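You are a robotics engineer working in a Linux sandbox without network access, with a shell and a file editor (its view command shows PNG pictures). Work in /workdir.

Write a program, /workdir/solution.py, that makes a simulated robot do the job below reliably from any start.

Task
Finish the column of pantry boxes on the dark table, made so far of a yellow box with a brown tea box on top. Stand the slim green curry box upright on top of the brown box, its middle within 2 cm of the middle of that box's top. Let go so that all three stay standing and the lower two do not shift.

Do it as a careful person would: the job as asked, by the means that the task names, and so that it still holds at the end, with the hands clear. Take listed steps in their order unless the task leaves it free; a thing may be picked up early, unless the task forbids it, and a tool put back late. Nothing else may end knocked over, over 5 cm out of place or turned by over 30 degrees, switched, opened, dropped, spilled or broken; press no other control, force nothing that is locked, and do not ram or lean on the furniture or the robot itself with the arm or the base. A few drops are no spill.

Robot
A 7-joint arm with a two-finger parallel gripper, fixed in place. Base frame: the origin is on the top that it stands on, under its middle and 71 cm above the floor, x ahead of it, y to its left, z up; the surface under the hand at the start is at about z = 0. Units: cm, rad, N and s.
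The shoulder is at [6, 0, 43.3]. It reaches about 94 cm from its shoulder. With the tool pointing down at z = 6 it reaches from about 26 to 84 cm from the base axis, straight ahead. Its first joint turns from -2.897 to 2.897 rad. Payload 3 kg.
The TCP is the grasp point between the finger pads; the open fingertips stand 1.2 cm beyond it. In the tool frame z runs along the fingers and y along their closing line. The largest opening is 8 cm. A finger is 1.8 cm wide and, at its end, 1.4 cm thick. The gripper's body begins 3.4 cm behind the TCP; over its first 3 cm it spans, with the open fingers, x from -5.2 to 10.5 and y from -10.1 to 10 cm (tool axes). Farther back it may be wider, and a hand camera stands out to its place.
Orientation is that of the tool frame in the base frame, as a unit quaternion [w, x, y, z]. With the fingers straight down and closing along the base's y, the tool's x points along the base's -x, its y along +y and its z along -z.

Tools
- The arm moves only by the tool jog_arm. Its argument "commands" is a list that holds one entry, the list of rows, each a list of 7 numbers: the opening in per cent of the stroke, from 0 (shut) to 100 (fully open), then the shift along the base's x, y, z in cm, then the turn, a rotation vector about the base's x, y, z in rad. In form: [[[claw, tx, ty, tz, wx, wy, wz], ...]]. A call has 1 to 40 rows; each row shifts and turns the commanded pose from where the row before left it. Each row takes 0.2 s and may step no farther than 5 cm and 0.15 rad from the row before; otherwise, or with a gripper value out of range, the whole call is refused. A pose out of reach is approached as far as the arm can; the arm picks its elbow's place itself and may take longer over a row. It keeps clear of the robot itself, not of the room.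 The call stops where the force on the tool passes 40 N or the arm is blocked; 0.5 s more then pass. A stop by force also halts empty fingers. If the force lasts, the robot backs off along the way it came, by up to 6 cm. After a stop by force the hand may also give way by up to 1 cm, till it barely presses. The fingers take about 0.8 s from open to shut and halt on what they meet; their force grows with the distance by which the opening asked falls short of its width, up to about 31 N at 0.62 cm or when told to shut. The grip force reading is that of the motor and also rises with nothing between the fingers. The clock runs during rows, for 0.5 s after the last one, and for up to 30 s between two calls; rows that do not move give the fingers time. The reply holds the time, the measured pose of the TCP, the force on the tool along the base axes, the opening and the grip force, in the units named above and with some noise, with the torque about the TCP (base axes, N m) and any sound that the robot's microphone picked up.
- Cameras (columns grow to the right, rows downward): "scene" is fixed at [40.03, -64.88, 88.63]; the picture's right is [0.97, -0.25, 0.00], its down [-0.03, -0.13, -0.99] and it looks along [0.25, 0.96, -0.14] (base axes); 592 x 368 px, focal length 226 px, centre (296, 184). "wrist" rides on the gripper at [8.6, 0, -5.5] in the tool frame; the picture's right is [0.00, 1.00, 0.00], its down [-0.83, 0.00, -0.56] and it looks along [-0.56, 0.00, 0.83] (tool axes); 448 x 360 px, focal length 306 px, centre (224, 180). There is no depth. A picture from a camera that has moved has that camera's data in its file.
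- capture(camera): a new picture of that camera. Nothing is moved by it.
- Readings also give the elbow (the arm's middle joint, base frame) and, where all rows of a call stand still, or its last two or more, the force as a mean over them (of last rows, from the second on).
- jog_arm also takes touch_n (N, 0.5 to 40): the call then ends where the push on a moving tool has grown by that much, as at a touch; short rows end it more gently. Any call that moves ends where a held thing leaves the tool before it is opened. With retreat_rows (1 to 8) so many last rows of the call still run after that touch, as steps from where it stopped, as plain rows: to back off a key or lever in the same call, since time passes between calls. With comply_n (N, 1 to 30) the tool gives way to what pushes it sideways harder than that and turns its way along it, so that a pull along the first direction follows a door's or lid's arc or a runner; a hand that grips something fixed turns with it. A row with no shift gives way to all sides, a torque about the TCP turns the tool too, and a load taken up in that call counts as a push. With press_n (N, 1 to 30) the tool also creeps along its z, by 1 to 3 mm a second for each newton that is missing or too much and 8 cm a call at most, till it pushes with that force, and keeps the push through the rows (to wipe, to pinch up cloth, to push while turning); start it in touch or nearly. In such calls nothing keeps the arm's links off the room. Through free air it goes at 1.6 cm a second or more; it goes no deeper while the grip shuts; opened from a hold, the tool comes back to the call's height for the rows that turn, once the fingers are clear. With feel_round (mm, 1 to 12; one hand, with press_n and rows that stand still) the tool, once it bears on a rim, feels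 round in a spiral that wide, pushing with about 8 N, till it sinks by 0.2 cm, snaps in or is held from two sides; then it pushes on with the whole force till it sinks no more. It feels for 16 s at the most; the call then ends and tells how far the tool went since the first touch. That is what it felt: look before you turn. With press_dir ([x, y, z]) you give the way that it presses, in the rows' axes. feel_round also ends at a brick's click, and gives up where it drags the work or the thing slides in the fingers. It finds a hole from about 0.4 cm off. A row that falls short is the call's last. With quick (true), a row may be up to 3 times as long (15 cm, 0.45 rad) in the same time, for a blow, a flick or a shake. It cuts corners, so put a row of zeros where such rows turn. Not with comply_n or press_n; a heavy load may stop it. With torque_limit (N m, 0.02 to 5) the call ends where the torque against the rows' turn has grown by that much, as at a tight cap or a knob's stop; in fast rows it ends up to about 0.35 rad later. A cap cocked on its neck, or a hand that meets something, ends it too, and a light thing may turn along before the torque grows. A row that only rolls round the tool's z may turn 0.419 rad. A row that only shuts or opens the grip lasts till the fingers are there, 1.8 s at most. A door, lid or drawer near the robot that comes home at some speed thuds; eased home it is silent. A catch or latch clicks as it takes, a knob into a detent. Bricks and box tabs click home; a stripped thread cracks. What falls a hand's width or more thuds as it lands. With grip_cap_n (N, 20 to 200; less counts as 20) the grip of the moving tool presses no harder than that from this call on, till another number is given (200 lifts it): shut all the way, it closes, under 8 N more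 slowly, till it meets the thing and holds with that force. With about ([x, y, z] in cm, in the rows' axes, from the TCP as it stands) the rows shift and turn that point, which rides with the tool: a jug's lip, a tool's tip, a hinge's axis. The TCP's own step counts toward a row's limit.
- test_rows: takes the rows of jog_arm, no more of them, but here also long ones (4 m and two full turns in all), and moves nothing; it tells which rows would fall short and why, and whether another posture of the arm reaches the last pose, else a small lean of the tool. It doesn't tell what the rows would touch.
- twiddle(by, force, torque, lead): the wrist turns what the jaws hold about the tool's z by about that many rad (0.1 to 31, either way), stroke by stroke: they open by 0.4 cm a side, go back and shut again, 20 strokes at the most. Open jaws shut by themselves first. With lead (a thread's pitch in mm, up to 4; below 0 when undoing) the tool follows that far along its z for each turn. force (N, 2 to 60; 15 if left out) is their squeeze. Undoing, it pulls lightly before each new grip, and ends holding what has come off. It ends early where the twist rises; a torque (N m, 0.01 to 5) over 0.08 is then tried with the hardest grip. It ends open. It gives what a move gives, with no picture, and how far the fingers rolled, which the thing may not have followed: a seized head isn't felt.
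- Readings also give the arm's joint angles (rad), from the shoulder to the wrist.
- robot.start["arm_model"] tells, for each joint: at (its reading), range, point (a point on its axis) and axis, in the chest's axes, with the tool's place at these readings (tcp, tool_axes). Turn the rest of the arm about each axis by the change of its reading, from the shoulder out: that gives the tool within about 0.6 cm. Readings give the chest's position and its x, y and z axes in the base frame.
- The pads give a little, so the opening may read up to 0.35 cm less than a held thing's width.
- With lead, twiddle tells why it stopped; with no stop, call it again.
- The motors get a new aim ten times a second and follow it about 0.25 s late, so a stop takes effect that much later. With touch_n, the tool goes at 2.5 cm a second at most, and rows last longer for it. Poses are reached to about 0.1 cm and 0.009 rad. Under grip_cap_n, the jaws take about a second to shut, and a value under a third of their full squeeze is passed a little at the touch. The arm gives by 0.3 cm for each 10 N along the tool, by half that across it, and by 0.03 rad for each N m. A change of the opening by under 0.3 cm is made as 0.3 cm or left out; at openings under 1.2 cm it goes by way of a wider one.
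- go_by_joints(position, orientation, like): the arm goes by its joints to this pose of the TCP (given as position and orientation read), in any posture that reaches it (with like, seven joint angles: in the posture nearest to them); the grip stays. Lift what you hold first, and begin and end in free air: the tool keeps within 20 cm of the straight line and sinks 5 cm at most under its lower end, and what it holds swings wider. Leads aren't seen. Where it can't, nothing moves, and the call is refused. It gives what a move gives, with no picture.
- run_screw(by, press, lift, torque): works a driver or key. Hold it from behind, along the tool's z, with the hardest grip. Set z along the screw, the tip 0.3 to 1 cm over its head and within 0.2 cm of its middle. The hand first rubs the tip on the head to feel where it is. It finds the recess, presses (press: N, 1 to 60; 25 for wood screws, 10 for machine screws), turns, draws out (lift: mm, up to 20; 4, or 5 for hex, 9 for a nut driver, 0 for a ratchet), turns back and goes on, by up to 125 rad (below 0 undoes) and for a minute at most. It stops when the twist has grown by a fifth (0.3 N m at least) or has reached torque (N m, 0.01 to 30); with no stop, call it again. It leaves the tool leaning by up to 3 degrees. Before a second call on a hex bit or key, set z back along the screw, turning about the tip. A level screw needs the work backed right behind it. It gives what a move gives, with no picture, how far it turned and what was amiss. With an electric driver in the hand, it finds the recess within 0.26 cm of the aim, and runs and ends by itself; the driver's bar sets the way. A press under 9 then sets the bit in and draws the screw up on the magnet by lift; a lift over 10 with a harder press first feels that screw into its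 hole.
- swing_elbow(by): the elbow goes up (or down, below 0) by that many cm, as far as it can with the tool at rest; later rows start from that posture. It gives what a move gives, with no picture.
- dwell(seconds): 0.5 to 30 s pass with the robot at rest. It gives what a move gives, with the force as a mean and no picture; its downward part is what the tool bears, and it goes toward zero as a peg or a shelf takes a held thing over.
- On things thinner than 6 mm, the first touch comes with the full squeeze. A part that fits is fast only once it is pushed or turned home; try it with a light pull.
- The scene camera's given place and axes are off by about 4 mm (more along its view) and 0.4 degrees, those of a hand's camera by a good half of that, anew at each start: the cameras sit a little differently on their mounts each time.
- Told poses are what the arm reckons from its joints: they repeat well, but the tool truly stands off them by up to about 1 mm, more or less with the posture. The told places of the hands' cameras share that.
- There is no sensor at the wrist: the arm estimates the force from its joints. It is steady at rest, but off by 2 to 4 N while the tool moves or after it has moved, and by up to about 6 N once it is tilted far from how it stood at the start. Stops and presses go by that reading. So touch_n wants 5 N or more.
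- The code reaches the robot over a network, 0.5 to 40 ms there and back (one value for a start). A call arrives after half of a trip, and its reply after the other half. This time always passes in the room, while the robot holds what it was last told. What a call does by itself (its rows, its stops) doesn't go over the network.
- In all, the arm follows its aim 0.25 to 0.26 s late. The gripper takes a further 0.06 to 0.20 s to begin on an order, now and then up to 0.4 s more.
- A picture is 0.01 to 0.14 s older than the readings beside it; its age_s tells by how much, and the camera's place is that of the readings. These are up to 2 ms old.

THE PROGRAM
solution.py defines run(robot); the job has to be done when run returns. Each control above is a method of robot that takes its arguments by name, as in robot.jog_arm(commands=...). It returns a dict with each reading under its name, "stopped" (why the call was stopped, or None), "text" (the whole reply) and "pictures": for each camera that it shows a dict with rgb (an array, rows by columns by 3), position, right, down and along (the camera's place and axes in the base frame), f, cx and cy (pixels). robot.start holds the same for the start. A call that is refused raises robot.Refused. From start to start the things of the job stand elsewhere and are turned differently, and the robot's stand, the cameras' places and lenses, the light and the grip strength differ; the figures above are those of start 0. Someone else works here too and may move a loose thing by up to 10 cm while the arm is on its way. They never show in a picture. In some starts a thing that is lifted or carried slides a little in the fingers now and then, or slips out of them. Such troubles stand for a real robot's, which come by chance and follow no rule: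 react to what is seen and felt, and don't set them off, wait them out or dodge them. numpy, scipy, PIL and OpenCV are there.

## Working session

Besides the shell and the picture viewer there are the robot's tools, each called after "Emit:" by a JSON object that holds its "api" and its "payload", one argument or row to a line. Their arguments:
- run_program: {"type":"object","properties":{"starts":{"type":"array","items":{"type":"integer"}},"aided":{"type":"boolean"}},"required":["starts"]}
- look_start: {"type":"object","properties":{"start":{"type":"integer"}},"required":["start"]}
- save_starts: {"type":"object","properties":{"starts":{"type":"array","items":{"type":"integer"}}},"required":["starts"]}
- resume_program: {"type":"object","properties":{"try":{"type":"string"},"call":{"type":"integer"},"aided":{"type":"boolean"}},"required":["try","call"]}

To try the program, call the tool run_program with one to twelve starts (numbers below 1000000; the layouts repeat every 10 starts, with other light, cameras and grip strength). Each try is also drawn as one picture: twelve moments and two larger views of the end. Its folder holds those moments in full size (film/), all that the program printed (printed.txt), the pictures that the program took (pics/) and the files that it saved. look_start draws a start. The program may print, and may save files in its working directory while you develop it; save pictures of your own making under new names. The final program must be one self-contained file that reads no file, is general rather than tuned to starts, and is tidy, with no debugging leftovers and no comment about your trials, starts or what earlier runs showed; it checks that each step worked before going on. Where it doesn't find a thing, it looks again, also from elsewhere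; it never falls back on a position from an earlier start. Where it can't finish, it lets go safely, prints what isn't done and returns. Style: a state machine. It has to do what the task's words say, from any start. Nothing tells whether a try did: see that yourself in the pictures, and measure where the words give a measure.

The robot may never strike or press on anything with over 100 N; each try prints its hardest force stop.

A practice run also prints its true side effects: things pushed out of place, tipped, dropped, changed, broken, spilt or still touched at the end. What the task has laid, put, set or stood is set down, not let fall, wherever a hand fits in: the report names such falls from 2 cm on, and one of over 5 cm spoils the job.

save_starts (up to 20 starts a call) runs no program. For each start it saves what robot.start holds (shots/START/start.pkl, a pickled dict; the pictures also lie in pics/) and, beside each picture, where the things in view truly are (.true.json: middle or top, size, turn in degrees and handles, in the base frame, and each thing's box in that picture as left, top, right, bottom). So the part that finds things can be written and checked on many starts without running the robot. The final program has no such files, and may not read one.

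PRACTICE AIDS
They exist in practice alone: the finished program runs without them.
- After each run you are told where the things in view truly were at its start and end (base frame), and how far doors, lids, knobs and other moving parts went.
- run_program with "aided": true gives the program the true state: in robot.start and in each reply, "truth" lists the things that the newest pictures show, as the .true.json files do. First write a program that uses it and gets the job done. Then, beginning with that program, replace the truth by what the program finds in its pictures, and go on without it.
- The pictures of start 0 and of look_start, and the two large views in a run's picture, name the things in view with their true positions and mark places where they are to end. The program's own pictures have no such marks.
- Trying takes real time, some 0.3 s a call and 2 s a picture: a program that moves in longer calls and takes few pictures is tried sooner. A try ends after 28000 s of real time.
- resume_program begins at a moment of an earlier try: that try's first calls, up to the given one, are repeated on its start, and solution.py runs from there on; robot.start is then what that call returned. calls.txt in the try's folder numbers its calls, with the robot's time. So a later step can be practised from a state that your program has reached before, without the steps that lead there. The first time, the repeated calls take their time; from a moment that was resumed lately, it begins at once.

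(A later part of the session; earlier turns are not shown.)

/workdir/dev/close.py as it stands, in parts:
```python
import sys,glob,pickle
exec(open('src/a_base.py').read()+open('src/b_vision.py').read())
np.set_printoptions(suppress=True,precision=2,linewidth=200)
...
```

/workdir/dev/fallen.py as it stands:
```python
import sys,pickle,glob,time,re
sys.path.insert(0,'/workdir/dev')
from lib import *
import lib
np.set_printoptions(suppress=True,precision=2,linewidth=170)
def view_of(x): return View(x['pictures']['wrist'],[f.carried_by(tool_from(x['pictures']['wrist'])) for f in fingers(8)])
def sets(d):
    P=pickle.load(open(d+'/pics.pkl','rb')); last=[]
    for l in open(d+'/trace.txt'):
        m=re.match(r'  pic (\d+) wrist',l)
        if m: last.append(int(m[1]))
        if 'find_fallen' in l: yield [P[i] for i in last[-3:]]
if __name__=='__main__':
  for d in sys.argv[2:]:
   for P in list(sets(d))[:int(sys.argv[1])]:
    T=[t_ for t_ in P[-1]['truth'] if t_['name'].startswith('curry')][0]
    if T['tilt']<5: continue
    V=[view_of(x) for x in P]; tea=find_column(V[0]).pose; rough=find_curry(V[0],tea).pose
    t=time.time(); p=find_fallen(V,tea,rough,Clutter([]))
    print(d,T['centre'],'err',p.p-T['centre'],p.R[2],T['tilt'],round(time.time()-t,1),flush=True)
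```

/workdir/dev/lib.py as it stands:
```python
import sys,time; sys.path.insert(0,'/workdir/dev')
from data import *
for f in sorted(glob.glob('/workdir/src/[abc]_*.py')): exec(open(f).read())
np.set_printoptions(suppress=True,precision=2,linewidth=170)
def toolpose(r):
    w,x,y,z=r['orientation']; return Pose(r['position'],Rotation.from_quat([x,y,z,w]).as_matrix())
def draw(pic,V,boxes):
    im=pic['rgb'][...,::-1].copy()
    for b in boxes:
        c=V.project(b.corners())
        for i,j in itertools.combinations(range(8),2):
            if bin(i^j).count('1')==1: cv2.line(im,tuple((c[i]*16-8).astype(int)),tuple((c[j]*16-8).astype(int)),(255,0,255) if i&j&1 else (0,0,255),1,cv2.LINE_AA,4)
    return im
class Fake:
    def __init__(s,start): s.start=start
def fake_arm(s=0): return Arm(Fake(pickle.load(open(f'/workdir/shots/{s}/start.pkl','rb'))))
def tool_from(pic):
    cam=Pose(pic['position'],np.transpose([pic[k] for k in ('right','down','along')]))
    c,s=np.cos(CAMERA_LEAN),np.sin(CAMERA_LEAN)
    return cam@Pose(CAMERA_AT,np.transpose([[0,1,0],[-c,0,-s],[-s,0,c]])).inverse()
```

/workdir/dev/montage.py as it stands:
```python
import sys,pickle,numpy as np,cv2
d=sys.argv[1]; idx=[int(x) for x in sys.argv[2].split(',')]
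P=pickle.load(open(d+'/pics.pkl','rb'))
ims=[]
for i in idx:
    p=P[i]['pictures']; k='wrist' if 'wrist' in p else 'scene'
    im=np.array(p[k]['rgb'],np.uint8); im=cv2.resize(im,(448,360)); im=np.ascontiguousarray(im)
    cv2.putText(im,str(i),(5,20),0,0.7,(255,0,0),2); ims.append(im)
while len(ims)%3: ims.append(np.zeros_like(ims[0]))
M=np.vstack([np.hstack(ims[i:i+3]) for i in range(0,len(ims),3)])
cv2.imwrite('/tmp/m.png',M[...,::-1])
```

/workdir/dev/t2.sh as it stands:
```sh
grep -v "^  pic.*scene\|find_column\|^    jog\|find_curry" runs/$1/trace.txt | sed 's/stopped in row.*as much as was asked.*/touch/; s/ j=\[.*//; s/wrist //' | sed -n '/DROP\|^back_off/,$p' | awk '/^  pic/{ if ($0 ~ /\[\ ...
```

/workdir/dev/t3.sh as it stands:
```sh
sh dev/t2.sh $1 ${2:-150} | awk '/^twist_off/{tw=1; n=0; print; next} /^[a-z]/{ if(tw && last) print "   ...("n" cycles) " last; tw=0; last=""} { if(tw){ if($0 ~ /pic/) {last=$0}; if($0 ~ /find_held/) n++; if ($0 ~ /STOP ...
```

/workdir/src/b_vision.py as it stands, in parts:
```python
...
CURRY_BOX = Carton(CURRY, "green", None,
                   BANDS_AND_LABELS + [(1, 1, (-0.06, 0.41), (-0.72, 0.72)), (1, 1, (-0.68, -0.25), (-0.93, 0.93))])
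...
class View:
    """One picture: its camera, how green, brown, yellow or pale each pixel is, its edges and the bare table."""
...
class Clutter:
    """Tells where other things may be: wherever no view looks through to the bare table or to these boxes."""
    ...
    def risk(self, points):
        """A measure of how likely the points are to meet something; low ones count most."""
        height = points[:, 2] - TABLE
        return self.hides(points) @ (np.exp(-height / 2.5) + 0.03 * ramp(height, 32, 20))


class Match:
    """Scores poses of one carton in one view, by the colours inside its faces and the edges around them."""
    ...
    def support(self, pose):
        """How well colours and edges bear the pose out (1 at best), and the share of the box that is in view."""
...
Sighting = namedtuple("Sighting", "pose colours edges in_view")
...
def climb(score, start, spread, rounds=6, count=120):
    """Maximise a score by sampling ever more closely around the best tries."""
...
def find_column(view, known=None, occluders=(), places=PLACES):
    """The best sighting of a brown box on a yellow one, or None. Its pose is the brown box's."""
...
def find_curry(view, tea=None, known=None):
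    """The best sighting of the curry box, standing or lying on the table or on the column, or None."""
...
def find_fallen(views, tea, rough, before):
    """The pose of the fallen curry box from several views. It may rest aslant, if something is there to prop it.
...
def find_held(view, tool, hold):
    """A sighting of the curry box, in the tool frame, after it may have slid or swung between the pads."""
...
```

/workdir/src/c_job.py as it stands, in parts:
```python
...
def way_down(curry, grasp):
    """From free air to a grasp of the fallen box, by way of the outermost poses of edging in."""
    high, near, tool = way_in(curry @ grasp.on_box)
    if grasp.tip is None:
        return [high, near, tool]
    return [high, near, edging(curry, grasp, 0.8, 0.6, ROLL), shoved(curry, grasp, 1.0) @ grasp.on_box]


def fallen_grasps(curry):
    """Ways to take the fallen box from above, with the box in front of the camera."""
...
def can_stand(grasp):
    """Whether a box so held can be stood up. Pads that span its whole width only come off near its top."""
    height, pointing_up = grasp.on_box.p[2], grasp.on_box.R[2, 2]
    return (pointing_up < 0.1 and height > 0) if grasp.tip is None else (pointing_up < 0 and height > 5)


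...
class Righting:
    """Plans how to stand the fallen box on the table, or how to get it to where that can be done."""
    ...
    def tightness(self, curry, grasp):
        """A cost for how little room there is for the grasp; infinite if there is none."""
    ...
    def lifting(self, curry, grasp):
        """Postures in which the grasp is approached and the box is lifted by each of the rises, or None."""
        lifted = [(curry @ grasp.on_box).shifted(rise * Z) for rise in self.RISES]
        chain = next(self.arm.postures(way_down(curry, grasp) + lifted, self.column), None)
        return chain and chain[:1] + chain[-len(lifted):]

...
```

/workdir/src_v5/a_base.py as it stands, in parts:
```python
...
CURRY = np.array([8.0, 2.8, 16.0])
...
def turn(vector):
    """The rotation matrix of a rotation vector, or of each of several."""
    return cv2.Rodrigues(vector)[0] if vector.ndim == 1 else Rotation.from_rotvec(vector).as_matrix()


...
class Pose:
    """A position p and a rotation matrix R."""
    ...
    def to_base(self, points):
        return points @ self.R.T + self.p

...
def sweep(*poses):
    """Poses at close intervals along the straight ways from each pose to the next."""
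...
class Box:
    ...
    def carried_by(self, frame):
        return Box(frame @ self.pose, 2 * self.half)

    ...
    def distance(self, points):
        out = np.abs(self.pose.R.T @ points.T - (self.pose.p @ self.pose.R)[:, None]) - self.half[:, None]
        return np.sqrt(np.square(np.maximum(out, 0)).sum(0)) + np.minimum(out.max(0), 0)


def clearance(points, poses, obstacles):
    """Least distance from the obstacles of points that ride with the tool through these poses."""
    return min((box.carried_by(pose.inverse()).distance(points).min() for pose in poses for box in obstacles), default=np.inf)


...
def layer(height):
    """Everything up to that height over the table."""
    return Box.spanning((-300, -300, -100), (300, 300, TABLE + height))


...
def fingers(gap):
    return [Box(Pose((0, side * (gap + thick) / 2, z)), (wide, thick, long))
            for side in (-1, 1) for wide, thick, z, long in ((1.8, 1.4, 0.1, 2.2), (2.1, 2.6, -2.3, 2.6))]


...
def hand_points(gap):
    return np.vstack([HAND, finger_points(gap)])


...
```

```bash
cd /workdir && sh dev/t3.sh 071_start150; echo; sh dev/t3.sh 071_start151;  echo; sh dev/t3.sh 071_start146
```

```text
 DROP at 13 of 23 0.2
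back_off t=30.8 tcp=[16.02 60.11 39.3 ] gap=4.49
survey t=33.2 tcp=[16.02 60.06 45.27] gap=7.99
 pic 7 ['[13.8, 76.9, 1.4] yaw-167.0 tilt90']
 find_fallen [13.91 76.86 1.4 ] top[-0.23 0.97 0. ] front[-0. 0. -1.]
approach t=46.3 tcp=[10.45 59.53 48.97] gap=7.99
 PLAN (([ 0. , -0.69, -2.84]), ([0. , 0.97, 0.26]), ([0.9, 4. , 1.2]), 'goal', ([18. , 70. , 1.4]), ([-0.96, 0.29, 0. ]), ([ 0., 0., -1.]), 9.0, ([ 1.
edge_in t=78.7 tcp=[14.61 73.2 7.43] gap=7.99
 pic 12 ['[14.1, 77.0, 1.4] yaw-165.0 tilt90']
take t=107.0 tcp=[15.26 74.83 2.04] gap=8.0
 pic 13 ['[14.5, 77.4, 1.4] yaw-164.0 tilt90']
 find_held [-2.69 0.13 1.08] rot[ 58. -58. -76.] c0.93 e0.47 v0.87
 pic 14 ['[14.3, 77.8, 4.3] yaw-164.0 tilt90']
 find_held [-2.7 0.07 1.06] rot[ 58. -58. -76.] c0.93 e0.49 v0.87
turn_over t=110.3 tcp=[15.04 75.24 4.89] gap=7.99
 pic 15 ['[18.2, 70.0, 5.6] yaw-107.0 tilt90']
 find_held [-2.7 0.06 1.07] rot[ 58. -58. -76.] c0.92 e0.48 v0.89
 pic 16 ['[18.2, 70.0, 2.4] yaw-107.0 tilt90']
 find_held [-2.7 0.11 1.08] rot[ 58. -58. -76.] c0.92 e0.48 v0.89
 pic 17 ['[18.3, 70.1, 1.4] yaw-107.0 tilt90']
 find_held [-2.72 0.1 1.08] rot[ 58. -58. -76.] c0.93 e0.45 v0.89
twist_off t=125.0 tcp=[20.85 69.27 2.04] gap=8.0
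   ...(10 cycles)  pic 25 ['[15.9, 70.6, 1.4] yaw-106.0 tilt90']
survey t=176.5 tcp=[22.35 68.85 36.05] gap=8.0
 find_fallen [16.02 70.61 1.4 ] top[-0.96 0.28 0. ] front[-0. -0. -1.]
approach t=190.9 tcp=[22.44 68.8 48.98] gap=8.0
 PLAN (([ 0. , -0.69, -0.56]), ([ 0. , 0.97, -0.26]), ([-0.9, 4. , 1.2]), 'goal', ([16. , 64. , 1.4]), ([-0.96, 0.28, 0. ]), ([ 0., 0., -1.]), 9.0, ([
edge_in t=208.1 tcp=[14.73 70.68 7.5 ] gap=8.0
 pic 34 ['[16.0, 70.9, 1.4] yaw-106.0 tilt90']
take t=236.7 tcp=[16.35 71.33 2.2 ] gap=8.0
 pic 35 ['[16.1, 71.4, 1.4] yaw-106.0 tilt90']
 find_held [-0.66 0.08 0.49] rot[ 80. -80. -62.] c0.93 e0.53 v0.74
 pic 36 ['[16.0, 71.8, 4.3] yaw-106.0 tilt90']
 find_held [-0.67 0.09 0.49] rot[ 80. -80. -62.] c0.93 e0.53 v0.74
turn_over t=239.9 tcp=[16.22 71.72 5.05] gap=7.99
 pic 37 ['[16.3, 64.0, 5.7] yaw-106.0 tilt90']
 find_held [-0.68 0.13 0.51] rot[ 80. -80. -62.] c0.93 e0.53 v0.74
 pic 38 ['[16.4, 64.0, 2.4] yaw-107.0 tilt90']
 find_held [-0.68 0.08 0.51] rot[ 80. -80. -62.] c0.93 e0.53 v0.74
 pic 39 ['[16.3, 64.0, 1.5] yaw-106.0 tilt90']
 find_held [-0.66 0.1 0.48] rot[ 80. -80. -62.] c0.93 e0.54 v0.74
twist_off t=252.6 tcp=[16.53 63.99 2.23] gap=8.0
   ...(9 cycles)  pic 46 ['[17.6, 63.6, 1.4] yaw-106.0 tilt90']
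survey t=297.4 tcp=[15.14 64.43 36.09] gap=8.0
 find_fallen [17.7 63.58 1.4 ] top[-0.96 0.28 -0. ] front[ 0. -0. -1.]
approach t=312.0 tcp=[24.07 61.52 49.03] gap=8.0
 PLAN (([-0. , -0.69, 6.24]), ([-0. , 0.97, -0.26]), ([ 0.9, -4. , 1.2]), 'goal', ([22., 66., 8.]), ([0., 0., 1.]), ([ 1., -0., 0.]), 16.0, ([ 1.7 , 0
edge_in t=335.2 tcp=[10.74 65.65 7.32] gap=8.0
 pic 55 ['[17.8, 63.9, 1.4] yaw-108.0 tilt90']
take t=365.2 tcp=[12.49 66.23 1.94] gap=8.0
 pic 56 ['[18.0, 64.3, 1.4] yaw-109.0 tilt90']
 find_held [-5.59 0.16 1.89] rot[80. 80. 62.] c0.88 e0.31 v0.79
 pic 57 ['[17.9, 64.7, 4.3] yaw-109.0 tilt90']
 find_held [-5.28 0.24 -1.93] rot[60. 60. 74.] c0.82 e0.22 v0.33
put_back t=369.0 tcp=[12.37 66.61 4.78] gap=7.99
 pic 58 ['[17.8, 64.7, 4.3] yaw-109.0 tilt90']
 find_held [-5.27 0.23 -1.92] rot[60. 60. 74.] c0.83 e0.22 v0.33
 pic 59 ['[18.2, 63.9, 3.0] yaw-109.0 tilt79']
 find_held [-5.99 0.13 -0.13] rot[67. 67. 71.] c0.77 e0.34 v0.51
 pic 60 ['[18.2, 63.9, 3.1] yaw-109.0 tilt79']
 find_held [-5.93 0.2 -0.2 ] rot[67. 67. 71.] c0.79 e0.33 v0.50
 pic 61 ['[18.2, 64.0, 2.0] yaw-109.0 tilt87']
 find_held [-6.01 0.12 -0.1 ] rot[67. 67. 71.] c0.90 e0.34 v0.51
 pic 62 ['[18.1, 64.1, 1.6] yaw-109.0 tilt88']
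 find_held [-5.98 0.11 -0.12] rot[67. 67. 71.] c0.91 e0.35 v0.51
twist_off t=387.2 tcp=[12.67 66.02 2.28] gap=8.0
   ...(8 cycles)  pic 68 ['[20.0, 63.4, 1.4] yaw-109.0 tilt90']
survey t=428.5 tcp=[12.88 65.96 35.92] gap=8.0
 find_fallen [20.11 63.46 1.4 ] top[-0.94 0.33 -0. ] front[-0. -0. -1.]
approach t=448.4 tcp=[26.42 61.07 49.01] gap=8.0
 PLAN (([-0. , -0.69, 6.24]), ([-0. , 0.97, -0.26]), ([ 0.9, -4. , 1.2]), 'goal', ([22., 66., 8.]), ([0., 0., 1.]), ([ 1., -0., 0.]), 16.0, ([ 1.69, 0
edge_in t=467.6 tcp=[13.16 65.97 7.46] gap=8.0
 pic 77 ['[20.2, 63.8, 1.4] yaw-111.0 tilt90']
take t=497.2 tcp=[15.39 66.25 2.15] gap=8.0
 pic 78 ['[20.5, 64.0, 1.4] yaw-114.0 tilt90']
 find_held [-5.48 0.15 1.93] rot[80. 80. 62.] c0.83 e0.45 v0.79
 pic 79 ['[20.4, 64.4, 4.3] yaw-114.0 tilt90']
 find_held [-5.18 0.15 -1.39] rot[62. 62. 74.] c0.81 e0.25 v0.38
put_back t=500.5 tcp=[15.3 66.69 5.04] gap=7.99
 find_held [-5.21 0.15 -1.37] rot[62. 62. 74.] c0.80 e0.25 v0.38
 pic 81 ['[20.9, 63.8, 3.1] yaw-114.0 tilt78']
 find_held [-5.85 0.07 0.79] rot[71. 71. 68.] c0.76 e0.40 v0.61
twist_off t=509.9 tcp=[16.13 65.9 5.06] gap=8.0
   ...(1 cycles)  pic 82 ['[20.9, 63.7, 1.4] yaw-114.0 tilt90']
survey t=521.7 tcp=[17.78 65.27 36.02] gap=8.0
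 find_fallen [21.04 63.76 1.4 ] top[-0.92 0.4 -0. ] front[ 0. 0. -1.]
approach t=541.5 tcp=[27.25 61.35 49.01] gap=8.0
 PLAN (([ 0. , -0.79, 6.62]), ([ 0. , 0.87, -0.5 ]), ([-0.9, 4. , 1.2]), 'goal', ([14., 74., 8.]), ([0., 0., 1.]), ([-0.87, 0.5 , 0. ]), 16.0, ([ 1.63
edge_in t=558.0 tcp=[12.01 67.35 6.95] gap=8.0
 pic 89 ['[21.0, 63.9, 1.4] yaw-114.0 tilt90']
take t=587.7 tcp=[15. 67.27 2.03] gap=8.0
 pic 90 ['[21.3, 64.2, 1.4] yaw-116.0 tilt90']
 find_held [5.54 0.1 3.76] rot[ 91. -91. -52.] c0.94 e0.42 v0.55
 pic 91 ['[21.2, 64.6, 4.5] yaw-116.0 tilt90']
 find_held [5.5 0.13 3.78] rot[ 91. -91. -52.] c0.94 e0.42 v0.55
turn_over t=590.8 tcp=[14.93 67.72 5.01] gap=7.99
 pic 92 ['[14.1, 74.1, 12.2] yaw-120.0 tilt0']
 find_held [5.43 0.11 3.82] rot[ 91. -91. -52.] c0.56 e0.40 v0.55
 pic 93 ['[14.0, 74.1, 8.8] yaw-120.0 tilt0']
 find_held [5.44 0.1 3.84] rot[ 91. -91. -52.] c0.40 e0.41 v0.55
 pic 94 ['[14.1, 74.1, 8.0] yaw-120.0 tilt0']
 find_held [5.46 0.11 3.83] rot[ 91. -91. -52.] c0.30 e0.41 v0.55
twist_off t=608.0 tcp=[14.62 73.84 15. ] gap=8.0

 DROP at 13 of 22 3.3
back_off t=31.9 tcp=[20.23 57.32 40.9 ] gap=4.5
survey t=34.4 tcp=[20.21 57.33 46.91] gap=7.98
 pic 7 ['[15.0, 68.0, 1.4] yaw-134.0 tilt90']
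 find_fallen [15.15 68.3 1.4 ] top[-0.72 0.7 0. ] front[-0. -0. -1.]
approach t=48.9 tcp=[22.01 66.68 49. ] gap=7.98
 PLAN (([ 0. , -0.69, -2.84]), ([0. , 0.97, 0.26]), ([-0.9, 4. , 1.2]), 'goal', ([24. , 70. , 1.4]), ([-0.97, 0.25, 0. ]), ([ 0., 0., -1.]), 9.0, ([ 1
edge_in t=71.7 tcp=[17.89 65.45 7.57] gap=7.98
 pic 12 ['[14.8, 67.9, 1.4] yaw-135.0 tilt90']
take t=100.8 tcp=[16.25 65.62 2.16] gap=8.01
 pic 13 ['[14.4, 67.6, 1.4] yaw-136.0 tilt90']
 find_held [2.71 0.04 1.29] rot[58. 58. 76.] c0.86 e0.34 v0.52
 pic 14 ['[14.1, 68.0, 4.3] yaw-136.0 tilt90']
 find_held [2.7 0.06 1.29] rot[58. 58. 76.] c0.89 e0.33 v0.52
turn_over t=103.9 tcp=[15.92 66.02 5.06] gap=7.98
 pic 15 ['[24.2, 69.8, 5.7] yaw-104.0 tilt90']
 find_held [2.72 0.02 1.32] rot[58. 58. 76.] c0.81 e0.34 v0.52
 pic 16 ['[24.2, 69.8, 2.5] yaw-104.0 tilt90']
 find_held [2.67 0.04 1.29] rot[58. 58. 76.] c0.76 e0.34 v0.52
 pic 17 ['[24.2, 69.9, 1.4] yaw-104.0 tilt90']
 find_held [2.72 0.06 1.3 ] rot[58. 58. 76.] c0.72 e0.34 v0.52
twist_off t=116.6 tcp=[26.86 69.32 2.16] gap=8.01
   ...(10 cycles)  pic 25 ['[21.8, 70.4, 1.4] yaw-103.0 tilt90']
survey t=165.7 tcp=[28.31 68.93 35.98] gap=8.01
 find_fallen [21.89 70.66 1.4 ] top[-0.97 0.23 0. ] front[-0. 0. -1.]
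approach t=185.2 tcp=[28.63 68.5 49.01] gap=8.01
 PLAN (([ 0. , -0.69, 0.56]), ([0. , 0.97, 0.26]), ([0.9, 4. , 1.2]), 'goal', ([24. , 70. , 1.4]), ([-0.96, -0.29, 0. ]), ([ 0., 0., -1.]), 9.0, ([ 1.
edge_in t=203.4 tcp=[22.8 70.44 7.47] gap=8.01
 pic 34 ['[21.9, 70.8, 1.4] yaw-104.0 tilt90']
 STOP [21.47 71.38 4.09] F=[-0.5, -0.8, -0.8] stopped in row 22: the force on the tool passed its limit at 40 N (the readings are from after the stop)
take t=234.8 tcp=[21.56 71.7 2.02] gap=8.01
 pic 35 ['[22.0, 71.6, 1.4] yaw-103.0 tilt90']
 find_held [ 0.7 -0.06 0.31] rot[ 58. -58. -76.] c0.91 e0.26 v0.51
 pic 36 ['[21.8, 71.9, 3.9] yaw-103.0 tilt90']
 find_held [ 0.66 -0.07 0.28] rot[ 58. -58. -76.] c0.92 e0.26 v0.51
turn_over t=237.9 tcp=[21.28 72. 4.53] gap=7.98
 pic 37 ['[24.0, 69.8, 5.7] yaw-73.0 tilt90']
 find_held [ 0.71 -0.04 0.3 ] rot[ 58. -58. -76.] c0.94 e0.24 v0.51
 pic 38 ['[23.9, 69.8, 2.6] yaw-73.0 tilt90']
 find_held [ 0.74 -0.06 0.28] rot[ 58. -58. -76.] c0.93 e0.24 v0.51
 pic 39 ['[23.8, 69.9, 1.5] yaw-73.0 tilt90']
 find_held [ 0.71 -0.05 0.27] rot[ 58. -58. -76.] c0.94 e0.25 v0.51
twist_off t=250.8 tcp=[23.46 69.86 2.03] gap=8.01
   ...(10 cycles)  pic 46 ['[21.9, 69.2, 1.4] yaw-73.0 tilt90']
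survey t=300.7 tcp=[24.81 70.19 36.05] gap=8.01
 find_fallen [22.06 69.41 1.4 ] top[-0.96 -0.29 0. ] front[-0. -0. -1.]
approach t=316.4 tcp=[28.73 67.26 49.04] gap=8.01
 PLAN (([-0. , -0.69, 6.24]), ([-0. , 0.97, -0.26]), ([ 0.9, -4. , 1.2]), 'goal', ([28., 66., 8.]), ([0., 0., 1.]), ([ 1., -0., 0.]), 16.0, ([ 1.51, 0
edge_in t=339.9 tcp=[14.36 67.16 7.3 ] gap=8.01
 pic 56 ['[21.9, 69.5, 1.4] yaw-75.0 tilt90']
take t=368.4 tcp=[15.81 68.39 2.16] gap=8.01
 pic 57 ['[22.0, 69.8, 1.4] yaw-77.0 tilt90']
 find_held [-5.61 0.05 2.15] rot[80. 80. 62.] c0.86 e0.40 v0.81
 pic 58 ['[21.8, 70.1, 4.2] yaw-77.0 tilt90']
 find_held [-5.65 0.04 2.16] rot[80. 80. 62.] c0.83 e0.47 v0.80
turn_over t=371.7 tcp=[15.68 68.77 4.96] gap=7.98
 pic 59 ['[28.1, 65.9, 12.3] yaw90.0 tilt0']
 find_held [-5.59 -0.01 2.24] rot[80. 80. 62.] c0.65 e0.47 v0.81
 pic 60 ['[28.1, 65.8, 8.9] yaw90.0 tilt0']
 find_held [-5.63 -0.03 2.23] rot[80. 80. 62.] c0.60 e0.47 v0.80
 pic 61 ['[28.1, 66.0, 8.0] yaw90.0 tilt0']
 find_held [-5.63 -0.01 2.27] rot[80. 80. 62.] c0.64 e0.47 v0.81
twist_off t=389.8 tcp=[27.28 66.06 14.23] gap=8.01
   ...(14 cycles)  pic 72 ['[24.7, 65.9, 8.0] yaw90.0 tilt0']
survey t=460.2 tcp=[18.84 66.01 36.01] gap=8.01
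 find_fallen [24.76 66.1 8. ] top[-0. -0. 1.] front[ 1. -0. 0.]

 DROP at 8 of 22 5.7
back_off t=28.6 tcp=[20.19 60.11 30.54] gap=4.5
survey t=31.1 tcp=[20.2 60.11 36.47] gap=8.0
 pic 7 ['[31.2, 70.6, 1.4] yaw120.0 tilt90']
 find_fallen [31.37 70.5 1.4 ] top[0.87 0.49 0. ] front[-0. 0. -1.]
approach t=43.5 tcp=[24.63 54.95 48.96] gap=8.0
 PLAN (([ 0. , -0.69, 0.56]), ([0. , 0.97, 0.26]), ([-0.9, -4. , 1.2]), 'goal', ([28. , 66. , 1.4]), ([-1. , 0.01, 0. ]), ([ 0., 0., -1.]), 9.0, ([ 1.
edge_in t=70.4 tcp=[30.77 70.51 7.3 ] gap=8.0
 pic 12 ['[31.3, 70.5, 1.4] yaw119.0 tilt90']
take t=100.2 tcp=[32.44 70.51 1.97] gap=8.0
 pic 13 ['[31.7, 70.1, 1.4] yaw120.0 tilt90']
 find_held [-0.58 -0.23 0.3 ] rot[58. 58. 76.] c0.83 e0.50 v0.72
 pic 14 ['[31.7, 70.4, 3.9] yaw120.0 tilt90']
 find_held [-0.59 -0.27 0.27] rot[58. 58. 76.] c0.80 e0.50 v0.72
turn_over t=103.3 tcp=[32.51 70.75 4.48] gap=8.0
back_off t=109.5 tcp=[30.54 66.73 10.37] gap=3.89
survey t=113.7 tcp=[30.59 66.7 35.92] gap=8.0
 pic 16 ['[30.5, 68.1, 1.4] yaw-7.0 tilt90']
 find_fallen [30.68 67.94 1.4 ] top[-0.13 -0.99 0. ] front[ 0. -0. -1.]
approach t=129.9 tcp=[37.29 65.27 49.01] gap=8.0
 PLAN (([ 0. , -0.69, -7.36]), ([ 0. , 0.97, -0.26]), ([-0.9, 4. , 1.2]), 'goal', ([24. , 70. , 1.4]), ([-0.92, -0.38, 0. ]), ([ 0., 0., -1.]), 9.0, (
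edge_in t=147.0 tcp=[31.16 74.26 7.35] gap=8.0
 pic 21 ['[30.1, 68.2, 1.4] yaw-5.0 tilt90']
take t=177.6 tcp=[30.3 75.63 2.05] gap=8.0
 pic 22 ['[29.8, 68.1, 1.4] yaw-3.0 tilt90']
 find_held [-7.15 -0.34 -1.48] rot[ 80. -80. -62.] c0.99 e0.24 v0.33
 pic 23 ['[29.7, 68.3, 4.1] yaw-4.0 tilt90']
 find_held [-7.15 -0.3 -1.49] rot[ 80. -80. -62.] c0.98 e0.25 v0.33
turn_over t=180.9 tcp=[30.28 75.9 4.73] gap=8.0
back_off t=186.1 tcp=[30.57 73.27 11. ] gap=2.35
survey t=190.3 tcp=[30.61 73.22 36.07] gap=8.0
 pic 25 ['[25.7, 69.6, 1.4] yaw-55.0 tilt90']
 find_fallen [25.86 69.44 1.4 ] top[-0.82 -0.57 -0. ] front[ 0. -0. -1.]
approach t=206.0 tcp=[32.59 67.23 48.97] gap=8.0
 PLAN (([ 0. , -0.78, 7.01]), ([ 0. , 0.71, -0.71]), ([-0.9, -4. , 1.2]), 'goal', ([28., 66., 8.]), ([0., 0., 1.]), ([ 1., -0., 0.]), 16.0, ([ 1.57, 0
edge_in t=222.0 tcp=[16.91 63.6 6.11] gap=8.0
take t=252.5 tcp=[20.5 65.32 2.12] gap=8.0
 pic 31 ['[26.0, 69.5, 1.4] yaw-53.0 tilt90']
 find_held [ 4.8 -0.26 5.3 ] rot[ 101. -101. -42.] c0.89 e0.57 v0.76
 pic 32 ['[25.9, 69.8, 4.1] yaw-53.0 tilt90']
 find_held [ 4.82 -0.29 5.29] rot[ 101. -101. -42.] c0.89 e0.56 v0.76
turn_over t=255.6 tcp=[20.41 65.69 4.85] gap=8.0
 STOP [27.65 66.33 21.33] F=[-1.0, 0.9, 0.7] stopped in row 6: the held thing left the tool; the commanded pose is now the measured one
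back_off t=265.8 tcp=[27.65 66.33 21.33] gap=7.0
survey t=268.8 tcp=[27.64 66.32 36.08] gap=8.0
 pic 34 ['[25.2, 79.0, 4.0] yaw-178.0 tilt90']
 find_fallen [25.42 78.83 4. ] top[-0.03 1. -0. ] front[ 1. 0.03 -0. ]
approach t=287.1 tcp=[20.33 62.55 48.96] gap=8.0
 PLAN (([2.2, 0. , 0. ]), ([-0.97, 0. , 0.26]), None, 'goal', ([24., 70., 4.]), ([1. , 0.03, 0. ]), ([ 0.03, -1. , 0. ]), 9.0, ([ 1.31, 0.75, 0. , 1.2
take t=317.6 tcp=[24.96 79.19 6.28] gap=8.0
 pic 39 ['[24.9, 79.0, 4.0] yaw-178.0 tilt90']
 find_held [-0.52 -0.31 2.09] rot[-0. 75. -0.] c0.94 e0.45 v0.73
 pic 40 ['[24.8, 79.4, 6.9] yaw-175.0 tilt90']
 find_held [-0.52 -0.27 2.01] rot[-0. 75. -0.] c0.94 e0.45 v0.73
turn_over t=321.1 tcp=[24.88 79.67 9.21] gap=2.79
 pic 41 ['[23.6, 69.8, 8.3] yaw98.0 tilt90']
 find_held [-0.52 -0.24 2. ] rot[-0. 75. -0.] c0.94 e0.46 v0.73
 pic 42 ['[23.7, 69.8, 4.9] yaw103.0 tilt90']
 find_held [-0.53 -0.24 2.03] rot[-0. 75. -0.] c0.94 e0.46 v0.73
 pic 43 ['[23.6, 69.8, 4.0] yaw96.0 tilt90']
 find_held [-0.53 -0.24 2.01] rot[-0. 75. -0.] c0.94 e0.46 v0.73
survey t=340.9 tcp=[22.54 69.66 36.05] gap=8.0
 pic 45 ['[23.7, 69.8, 4.0] yaw96.0 tilt90']
 find_fallen [23.8 69.64 4. ] top[ 1. 0.03 -0. ] front[ 0.03 -1. -0. ]
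approach t=355.5 tcp=[30.76 67.58 48.95] gap=8.0
 PLAN (([2.2, 0. , 3.4]), ([-0.97, -0. , -0.26]), None, 'goal', ([28., 66., 8.]), ([0., 0., 1.]), ([-0., -1., 0.]), 16.0, ([ 1.17, 0.75, 0.03, 1.14, 0
take t=374.1 tcp=[27.52 70.17 6.23] gap=8.0
 pic 50 ['[23.7, 70.1, 4.0] yaw91.0 tilt90']
 find_held [-2.68 -0.25 3.21] rot[ -0. 107. -0.] c0.95 e0.57 v0.79
 pic 51 ['[23.5, 70.5, 7.0] yaw29.0 tilt90']
 find_held [-2.71 -0.26 3.25] rot[ -0. 107. -0.] c0.96 e0.59 v0.80
turn_over t=377.6 tcp=[27.45 70.62 9.3 ] gap=2.79
 pic 52 ['[27.8, 65.7, 12.1] yaw0.0 tilt2']
 find_held [-2.72 -0.22 3.28] rot[ -0. 107. -0.] c0.93 e0.62 v0.80
 pic 53 ['[27.8, 65.7, 8.8] yaw-1.0 tilt2']
 find_held [-2.7 -0.24 3.29] rot[ -0. 107. -0.] c0.93 e0.62 v0.80
 pic 54 ['[27.7, 65.8, 8.1] yaw0.0 tilt1']
 find_held [-2.7 -0.26 3.32] rot[ -0. 107. -0.] c0.94 e0.61 v0.80
survey t=399.4 tcp=[20.27 65.71 36.04] gap=7.96
 pic 56 ['[27.4, 65.8, 8.0] yaw0.0 tilt0']
 find_fallen [27.54 65.6 8. ] top[0. 0. 1.] front[ 0. -1. 0.]
```

```bash
cd /workdir && cat > dev/mkheld.py <<'EOF'
import sys
args=sys.argv[1:]; sys.argv=['x']
exec(open('/workdir/dev/fallen.py').read().split("if __name__")[0])
D=[]
for d in args:
    P=pickle.load(open(d+'/pics.pkl','rb')); L=open(d+'/trace.txt').read().split('\n'); prev=None; gap=8; state=''
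    items=[]
    for j,l in enumerate(L):
        if l.startswith('take'): prev=None
        m=re.match(r'(\w+) t=.*gap=([\d.]+)',l)
        if m: state=m[1]
        if m and m[1] in('lift','twist_off'): gap=float(m[2])
        m=re.search(r'find_held \[(.*?)\] rot\[(.*?)\]',l)
        if not m: continue
        i=int([re.match(r'  pic (\d+)',x) for x in L[:j] if x.startswith('  pic')][-1][1]); x=P[i]
        T=[t for t in x.get('truth',[]) if t['name'].startswith('curry')]
        if not T: continue
        T=T[0]; tool=tool_from(x['pictures']['wrist']); old=Pose(np.array(m[1].split(),float),turn(np.radians(np.array(m[2].split(),float))))
        eo=np.linalg.norm((tool@old).p-T['centre'])
        if prev is not None and Box(Pose(T['centre']),(0,0,0)).distance(tool.p[None])[0]<11:
            D.append(dict(d=d,i=i,pic=x['pictures']['wrist'],gap=gap,prev=(prev.p,prev.R),centre=T['centre'],tilt=T['tilt'],eo=eo,state=state))
        if eo<0.8: prev=old
pickle.dump(D,open('/tmp/held.pkl','wb')); print(len(D))
EOF
python dev/mkheld.py runs/069_start36 runs/069_start130 runs/069_start131 runs/069_start124 runs/069_start132 runs/067_start220 runs/071_start{130,144,146,148,150,151} runs/070_start{137,138,140}
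cat > dev/evheld2.py <<'EOF'
import sys
args=sys.argv[1:]; sys.argv=['x']
exec(open('/workdir/dev/fallen.py').read().split("if __name__")[0])
for a in args: exec(open(a).read())
from multiprocessing import Pool
D=pickle.load(open('/tmp/held.pkl','rb'))
def one(k):
    r=D[k]; tool=tool_from(r['pic']); V=View(r['pic'],[f.carried_by(tool) for f in fingers(r['gap'])])
    s=find_held(V,tool,Pose(*r['prev'])); b=tool@s.pose; en=np.linalg.norm(b.p-r['centre']); ep=np.linalg.norm((tool@Pose(*r['prev'])).p-r['centre'])
    return en,ep,f"{k} {r['d'][5:]} {r['i']} {r['state']} prior {ep:.1f} new {en:.1f} tilt {np.degrees(np.arccos(np.clip(b.R[2,2],-1,1))):.0f}/{r['tilt']} c{s.colours:.2f} e{s.edges:.2f} v{s.in_view:.2f}"
with Pool(2) as p: R=p.map(one,range(len(D)),4)
for en,ep,t in R:
    if en>0.9: print(t)
E=np.array([r[0] for r in R]); print(len(E),'median',np.median(E),'>0.9',(E>0.9).sum())
EOF
time OMP_NUM_THREADS=1 OPENBLAS_NUM_THREADS=1 python dev/evheld2.py
```

```text
384
35 069_start130 30 lift prior 1.1 new 1.2 tilt 90/81 c0.71 e0.34 v0.84
123 067_start220 84 twist_off prior 0.5 new 11.9 tilt 84/1 c0.35 e0.11 v0.18
157 071_start144 44 twist_off prior 2.4 new 3.0 tilt 124/99 c0.55 e0.21 v0.46
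212 071_start148 60 twist_off prior 1.7 new 1.0 tilt 90/90 c0.76 e0.42 v0.95
213 071_start148 61 twist_off prior 2.1 new 1.4 tilt 90/90 c0.75 e0.45 v0.93
214 071_start148 62 twist_off prior 2.6 new 3.3 tilt 60/90 c0.77 e0.19 v0.64
215 071_start148 63 twist_off prior 3.1 new 3.9 tilt 54/90 c0.76 e0.17 v0.59
216 071_start148 64 twist_off prior 3.8 new 4.3 tilt 51/90 c0.73 e0.19 v0.56
217 071_start148 65 twist_off prior 3.9 new 4.0 tilt 54/90 c0.72 e0.22 v0.60
254 071_start150 57 lift prior 0.2 new 3.9 tilt 117/90 c0.82 e0.23 v0.34
255 071_start150 58 put_back prior 0.3 new 3.9 tilt 117/90 c0.83 e0.22 v0.33
268 071_start150 79 lift prior 0.5 new 3.5 tilt 115/90 c0.81 e0.25 v0.38
269 071_start150 80 put_back prior 0.5 new 3.4 tilt 114/90 c0.79 e0.26 v0.40
344 070_start137 43 lift prior 0.4 new 1.3 tilt 0/0 c0.87 e0.38 v0.61
347 070_start137 46 put_back prior 0.7 new 1.2 tilt 1/0 c0.88 e0.37 v0.62
348 070_start137 47 put_back prior 0.4 new 2.0 tilt 1/0 c0.88 e0.36 v0.54
349 070_start137 48 put_back prior 0.6 new 1.2 tilt 0/0 c0.88 e0.37 v0.62
384 median 0.34857008415823587 >0.9 17
real	1m46.416s
user	3m20.334s
sys	0m4.727s
```

```bash
cd /workdir && cat > dev/showheld.py <<'EOF'
import sys
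args=sys.argv[1:]; sys.argv=['x']
exec(open('/workdir/dev/fallen.py').read().split("if __name__")[0])
D=pickle.load(open('/tmp/held.pkl','rb')); ims=[]
for k in map(int,args[0].split(',')):
    r=D[k]; tool=tool_from(r['pic']); V=View(r['pic'],[f.carried_by(tool) for f in fingers(r['gap'])])
    s=find_held(V,tool,Pose(*r['prev']))
    ims.append(np.vstack([draw(r['pic'],V,[Box(tool@s.pose,CURRY)]),np.uint8(255*np.dstack([V.pale*0.6,V.colour['green'],V.hand*0.4]))]))
cv2.imwrite('/tmp/m.png',np.hstack(ims))
EOF
python dev/showheld.py 254,214,348
```

```text
(no output)
```

View /tmp/m.png

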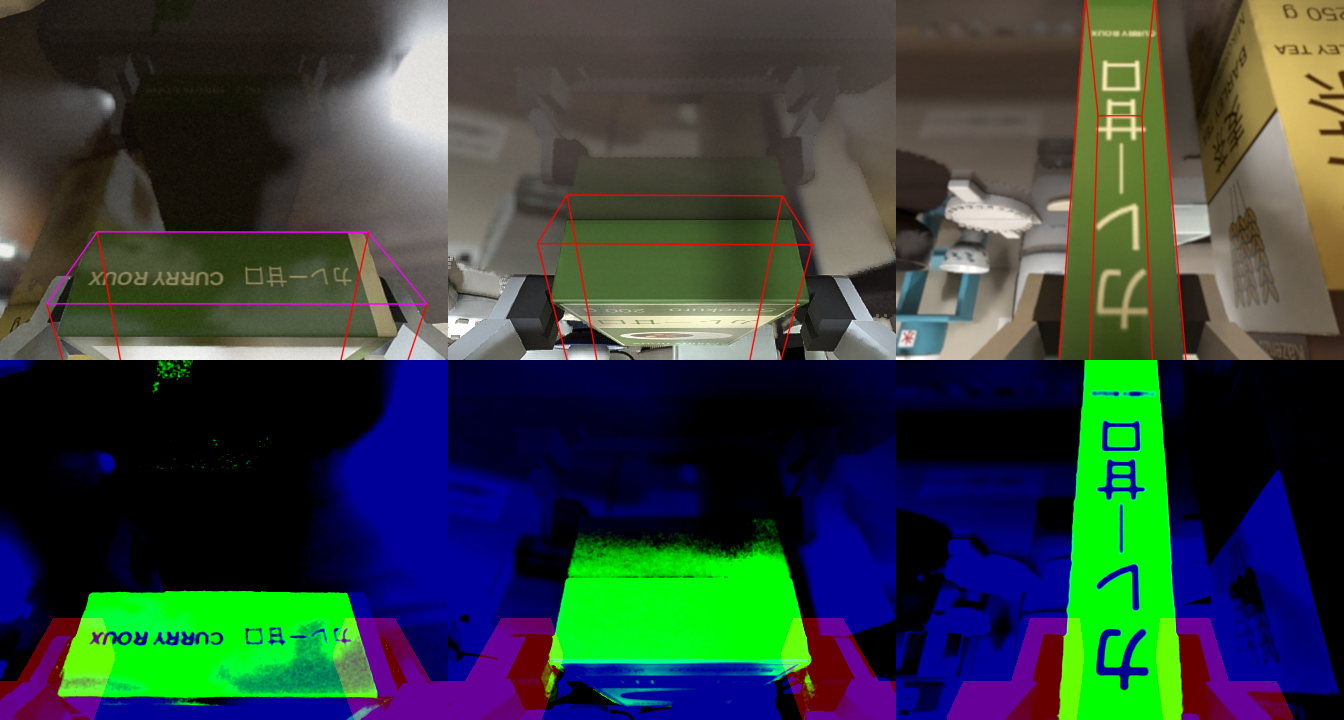

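```bash
cd /workdir && python - <<'EOF'
import pickle
D=pickle.load(open('/tmp/held.pkl','rb'))
import numpy as np
keep=[k for k,r in enumerate(D) if k%5==0 or k in (35,123,157,212,213,214,215,216,217,254,255,268,269,344,347,348,349) or r['eo']>0.8 or (r['state'] in('lift','turn_over') and k%2==0)]
pickle.dump(D,open('/tmp/held_all.pkl','wb')); pickle.dump([D[k] for k in keep],open('/tmp/held.pkl','wb')); print(len(keep))
EOF
cat > /tmp/v1.py <<'EOF'
import os
EW=float(os.environ.get('EW',20)); PR=float(os.environ.get('PR',100))
def find_held(view, tool, hold):
    match = Match(view, CURRY_BOX)

    def holds(x):
        swing = turn(x[:, 3:] * Y)
        return x[:, :3] + swing @ hold.p, swing @ hold.R

    def score(x, edge_weight=0):
        p, R = holds(x)
        at_pads = (np.abs(p[:, None] @ R)[:, 0] < CURRY / 2 + 2.5).all(1) & (np.abs(p[:, 1] - hold.p[1]) < 0.5)
        moved = np.abs(x) @ (1, 1, 1, 12)
        return np.where(at_pads, match.score(tool.to_base(p), tool.R @ R, edge_weight) - PR * moved, -np.inf)

    starts = [np.zeros(4)] + [climb(score, np.zeros(4), (1.0, 0.2, 1.2, swing), 8, 300) for swing in (0, 0.25)]
    fits = np.array([climb(lambda x: score(x, EW), x, (0.2, 0.1, 0.3, 0.03), 8, 160) for x in starts])
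    p, R = holds(fits)
    best = np.argmax(score(fits, EW))
    pose = Pose(p[best], R[best])
    return Sighting(pose, *match.support(tool @ pose))
EOF
export OMP_NUM_THREADS=1 OPENBLAS_NUM_THREADS=1; for c in "12 100" "25 150"; do set -- $c; echo EW $1 PR $2; EW=$1 PR=$2 python dev/evheld2.py /tmp/v1.py; done
```

```text
177
EW 12 PR 100
82 071_start144 44 twist_off prior 2.4 new 2.8 tilt 123/99 c0.55 e0.21 v0.48
83 071_start144 45 twist_off prior 3.1 new 1.0 tilt 89/96 c0.51 e0.39 v1.00
84 071_start144 46 twist_off prior 3.0 new 1.0 tilt 88/96 c0.47 e0.40 v1.00
108 071_start148 59 twist_off prior 1.2 new 1.0 tilt 90/90 c0.81 e0.49 v0.92
109 071_start148 60 twist_off prior 1.7 new 1.4 tilt 91/90 c0.69 e0.49 v0.91
110 071_start148 61 twist_off prior 2.1 new 1.6 tilt 90/90 c0.72 e0.48 v0.92
111 071_start148 62 twist_off prior 2.6 new 1.7 tilt 91/90 c0.71 e0.49 v0.92
112 071_start148 63 twist_off prior 3.1 new 1.9 tilt 91/90 c0.66 e0.44 v0.93
113 071_start148 64 twist_off prior 3.8 new 2.3 tilt 91/90 c0.60 e0.45 v0.93
114 071_start148 65 twist_off prior 3.9 new 2.3 tilt 91/90 c0.60 e0.45 v0.92
158 070_start137 43 lift prior 0.4 new 1.3 tilt 0/0 c0.87 e0.38 v0.61
160 070_start137 46 put_back prior 0.7 new 1.4 tilt 1/0 c0.88 e0.38 v0.61
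161 070_start137 47 put_back prior 0.4 new 1.2 tilt 1/0 c0.88 e0.37 v0.62
162 070_start137 48 put_back prior 0.6 new 1.1 tilt 0/0 c0.88 e0.39 v0.63
177 median 0.34620239213108445 >0.9 14
EW 25 PR 150
82 071_start144 44 twist_off prior 2.4 new 2.8 tilt 123/99 c0.55 e0.21 v0.48
83 071_start144 45 twist_off prior 3.1 new 1.0 tilt 89/96 c0.48 e0.39 v1.00
84 071_start144 46 twist_off prior 3.0 new 1.0 tilt 88/96 c0.47 e0.40 v1.00
108 071_start148 59 twist_off prior 1.2 new 1.0 tilt 90/90 c0.81 e0.49 v0.92
109 071_start148 60 twist_off prior 1.7 new 1.4 tilt 91/90 c0.70 e0.49 v0.91
110 071_start148 61 twist_off prior 2.1 new 1.6 tilt 91/90 c0.70 e0.48 v0.91
111 071_start148 62 twist_off prior 2.6 new 1.7 tilt 91/90 c0.71 e0.49 v0.92
112 071_start148 63 twist_off prior 3.1 new 1.8 tilt 91/90 c0.69 e0.46 v0.93
113 071_start148 64 twist_off prior 3.8 new 2.3 tilt 91/90 c0.59 e0.45 v0.93
114 071_start148 65 twist_off prior 3.9 new 2.3 tilt 91/90 c0.60 e0.45 v0.92
158 070_start137 43 lift prior 0.4 new 1.3 tilt 0/0 c0.87 e0.38 v0.61
160 070_start137 46 put_back prior 0.7 new 1.3 tilt 1/0 c0.88 e0.38 v0.61
161 070_start137 47 put_back prior 0.4 new 1.2 tilt 0/0 c0.88 e0.37 v0.62
177 median 0.3490589752161999 >0.9 13
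```

```bash
cd /workdir && python - <<'EOF'
s=open('src/b_vision.py').read()
i=s.index('def find_held')
s=s[:i]+'''def find_held(view, tool, hold):
    """A sighting of the curry box, in the tool frame, after it may have slid or swung between the pads."""
    match = Match(view, CURRY_BOX)

    def holds(x):
        swing = turn(x[:, 3:] * Y)
        return x[:, :3] + swing @ hold.p, swing @ hold.R

    def score(x, edge_weight=20):
        p, R = holds(x)
        at_pads = (np.abs(p[:, None] @ R)[:, 0] < CURRY / 2 + 2.5).all(1) & (np.abs(x[:, 1]) < 0.5)
        moved = np.abs(x) @ (1, 1, 1, 12)
        return np.where(at_pads, match.score(tool.to_base(p), tool.R @ R, edge_weight) - 150 * moved, -np.inf)

    rough = [climb(lambda x: score(x, 0), np.zeros(4), (1.0, 0.2, 1.2, swing), 8, 300) for swing in (0, 0.25)]
    fits = np.array([climb(score, x, (0.2, 0.1, 0.3, 0.03), 8, 160) for x in [np.zeros(4), *rough]])
    pose = Pose(*(part[np.argmax(score(fits))] for part in holds(fits)))
    return Sighting(pose, *match.support(tool @ pose))
'''
open('src/b_vision.py','w').write(s)
EOF
cat > dev/why.py <<'EOF'
import sys
args=sys.argv[1:]; sys.argv=['x']
exec(open('/workdir/dev/fallen.py').read().split("if __name__")[0])
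d,k=(args[0].split(':')+['0'])[:2]; d='runs/'+d
P=list(sets(d))[int(k)]
V=[view_of(x) for x in P]; tea=find_column(V[0]).pose; rough=find_curry(V[0],tea).pose
A=pickle.load(open(d+'/pics.pkl','rb')); n=[i for i,x in enumerate(A) if x.get('clock')==P[-1].get('clock')][-1]
curry=find_fallen(V,tea,rough,Clutter([view_of(x) for x in A[:n+1] if 'wrist' in x['pictures']]))
print(curry.p,curry.R[:,2],tea.p)
arm=fake_arm(8); r=Righting(arm,curry,tea,Clutter(V,[Box(curry,CURRY)]))
rows=[]
for g in fallen_grasps(curry):
    way,hand=way_down(curry,g),hand_points(g.opening); t=r.tightness(curry,g)
    rows.append((t,-clearance(hand,way,r.column),f"{t:.1f} stand{int(can_stand(g))} p{g.on_box.p} z{(curry@g.on_box).R[:,2]} cam{(curry@g.on_box).R[2,0]:.1f} o{g.opening} e{g.entry} table{clearance(hand,way[2:],[layer(0)]):.1f} col{clearance(hand,way,r.column):.1f} sweep{clearance(hand,sweep(*way),r.column):.1f} risk{max(r.clutter.risk(p.to_base(hand)) for p in way[2:]):.1f}",g))
rows.sort(key=lambda r:r[:2])
for t,_,s,g in rows[:int(args[1])]: print(s,'IK',bool(r.lifting(curry,g)))
EOF
python dev/why.py 071_start153 14; python dev/montage.py runs/071_start153 7,8,9
```

```text
[25.56 57.42  7.85] [ 0.04 -0.42  0.9 ] [29.95 49.83 21.  ]
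inf stand1 p[-2.8  0.   6.2] z[ 0.46  0.41 -0.79] cam-0.4 o5.5 eNone table10.4 col-0.3 sweep-0.3 risk3.1 IK False
inf stand1 p[-2.8  0.   5.2] z[ 0.95  0.2  -0.24] cam0.9 o5.5 eNone table7.3 col-0.3 sweep-0.3 risk4.7 IK True
inf stand1 p[-2.8  0.   6.2] z[ 0.95  0.2  -0.24] cam0.9 o5.5 eNone table8.2 col-0.3 sweep-0.3 risk4.7 IK True
inf stand1 p[-2.8  0.   6.2] z[ 0.46  0.41 -0.79] cam-0.4 o8.0 eNone table9.8 col-0.4 sweep-0.4 risk4.0 IK False
inf stand1 p[-2.8  0.   5.2] z[ 0.95  0.2  -0.24] cam0.9 o8.0 eNone table7.3 col-0.4 sweep-0.4 risk5.9 IK True
inf stand1 p[-2.8  0.   5.2] z[ 0.67  0.36 -0.64] cam-0.6 o5.5 eNone table8.0 col-0.4 sweep-0.4 risk2.8 IK False
inf stand1 p[-2.8  0.   6.2] z[ 0.95  0.2  -0.24] cam0.9 o8.0 eNone table8.2 col-0.4 sweep-0.4 risk5.8 IK True
inf stand1 p[-2.8  0.   5.2] z[ 0.84  0.29 -0.46] cam0.8 o5.5 eNone table8.2 col-0.4 sweep-0.4 risk3.4 IK True
inf stand1 p[-2.8  0.   6.2] z[ 0.67  0.36 -0.64] cam-0.6 o5.5 eNone table9.0 col-0.4 sweep-0.4 risk2.8 IK False
inf stand1 p[-2.8  0.   6.2] z[ 0.84  0.29 -0.46] cam0.8 o5.5 eNone table9.1 col-0.4 sweep-0.4 risk3.4 IK True
inf stand1 p[-2.8  0.   5.2] z[ 0.67  0.36 -0.64] cam-0.6 o8.0 eNone table8.0 col-0.4 sweep-0.4 risk3.9 IK False
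inf stand1 p[-2.8  0.   5.2] z[ 0.84  0.29 -0.46] cam0.8 o8.0 eNone table8.2 col-0.5 sweep-0.5 risk4.6 IK True
inf stand1 p[-2.8  0.   6.2] z[ 0.67  0.36 -0.64] cam-0.6 o8.0 eNone table9.0 col-0.5 sweep-0.5 risk3.8 IK False
inf stand1 p[-2.8  0.   6.2] z[ 0.84  0.29 -0.46] cam0.8 o8.0 eNone table9.1 col-0.5 sweep-0.5 risk4.5 IK True
```

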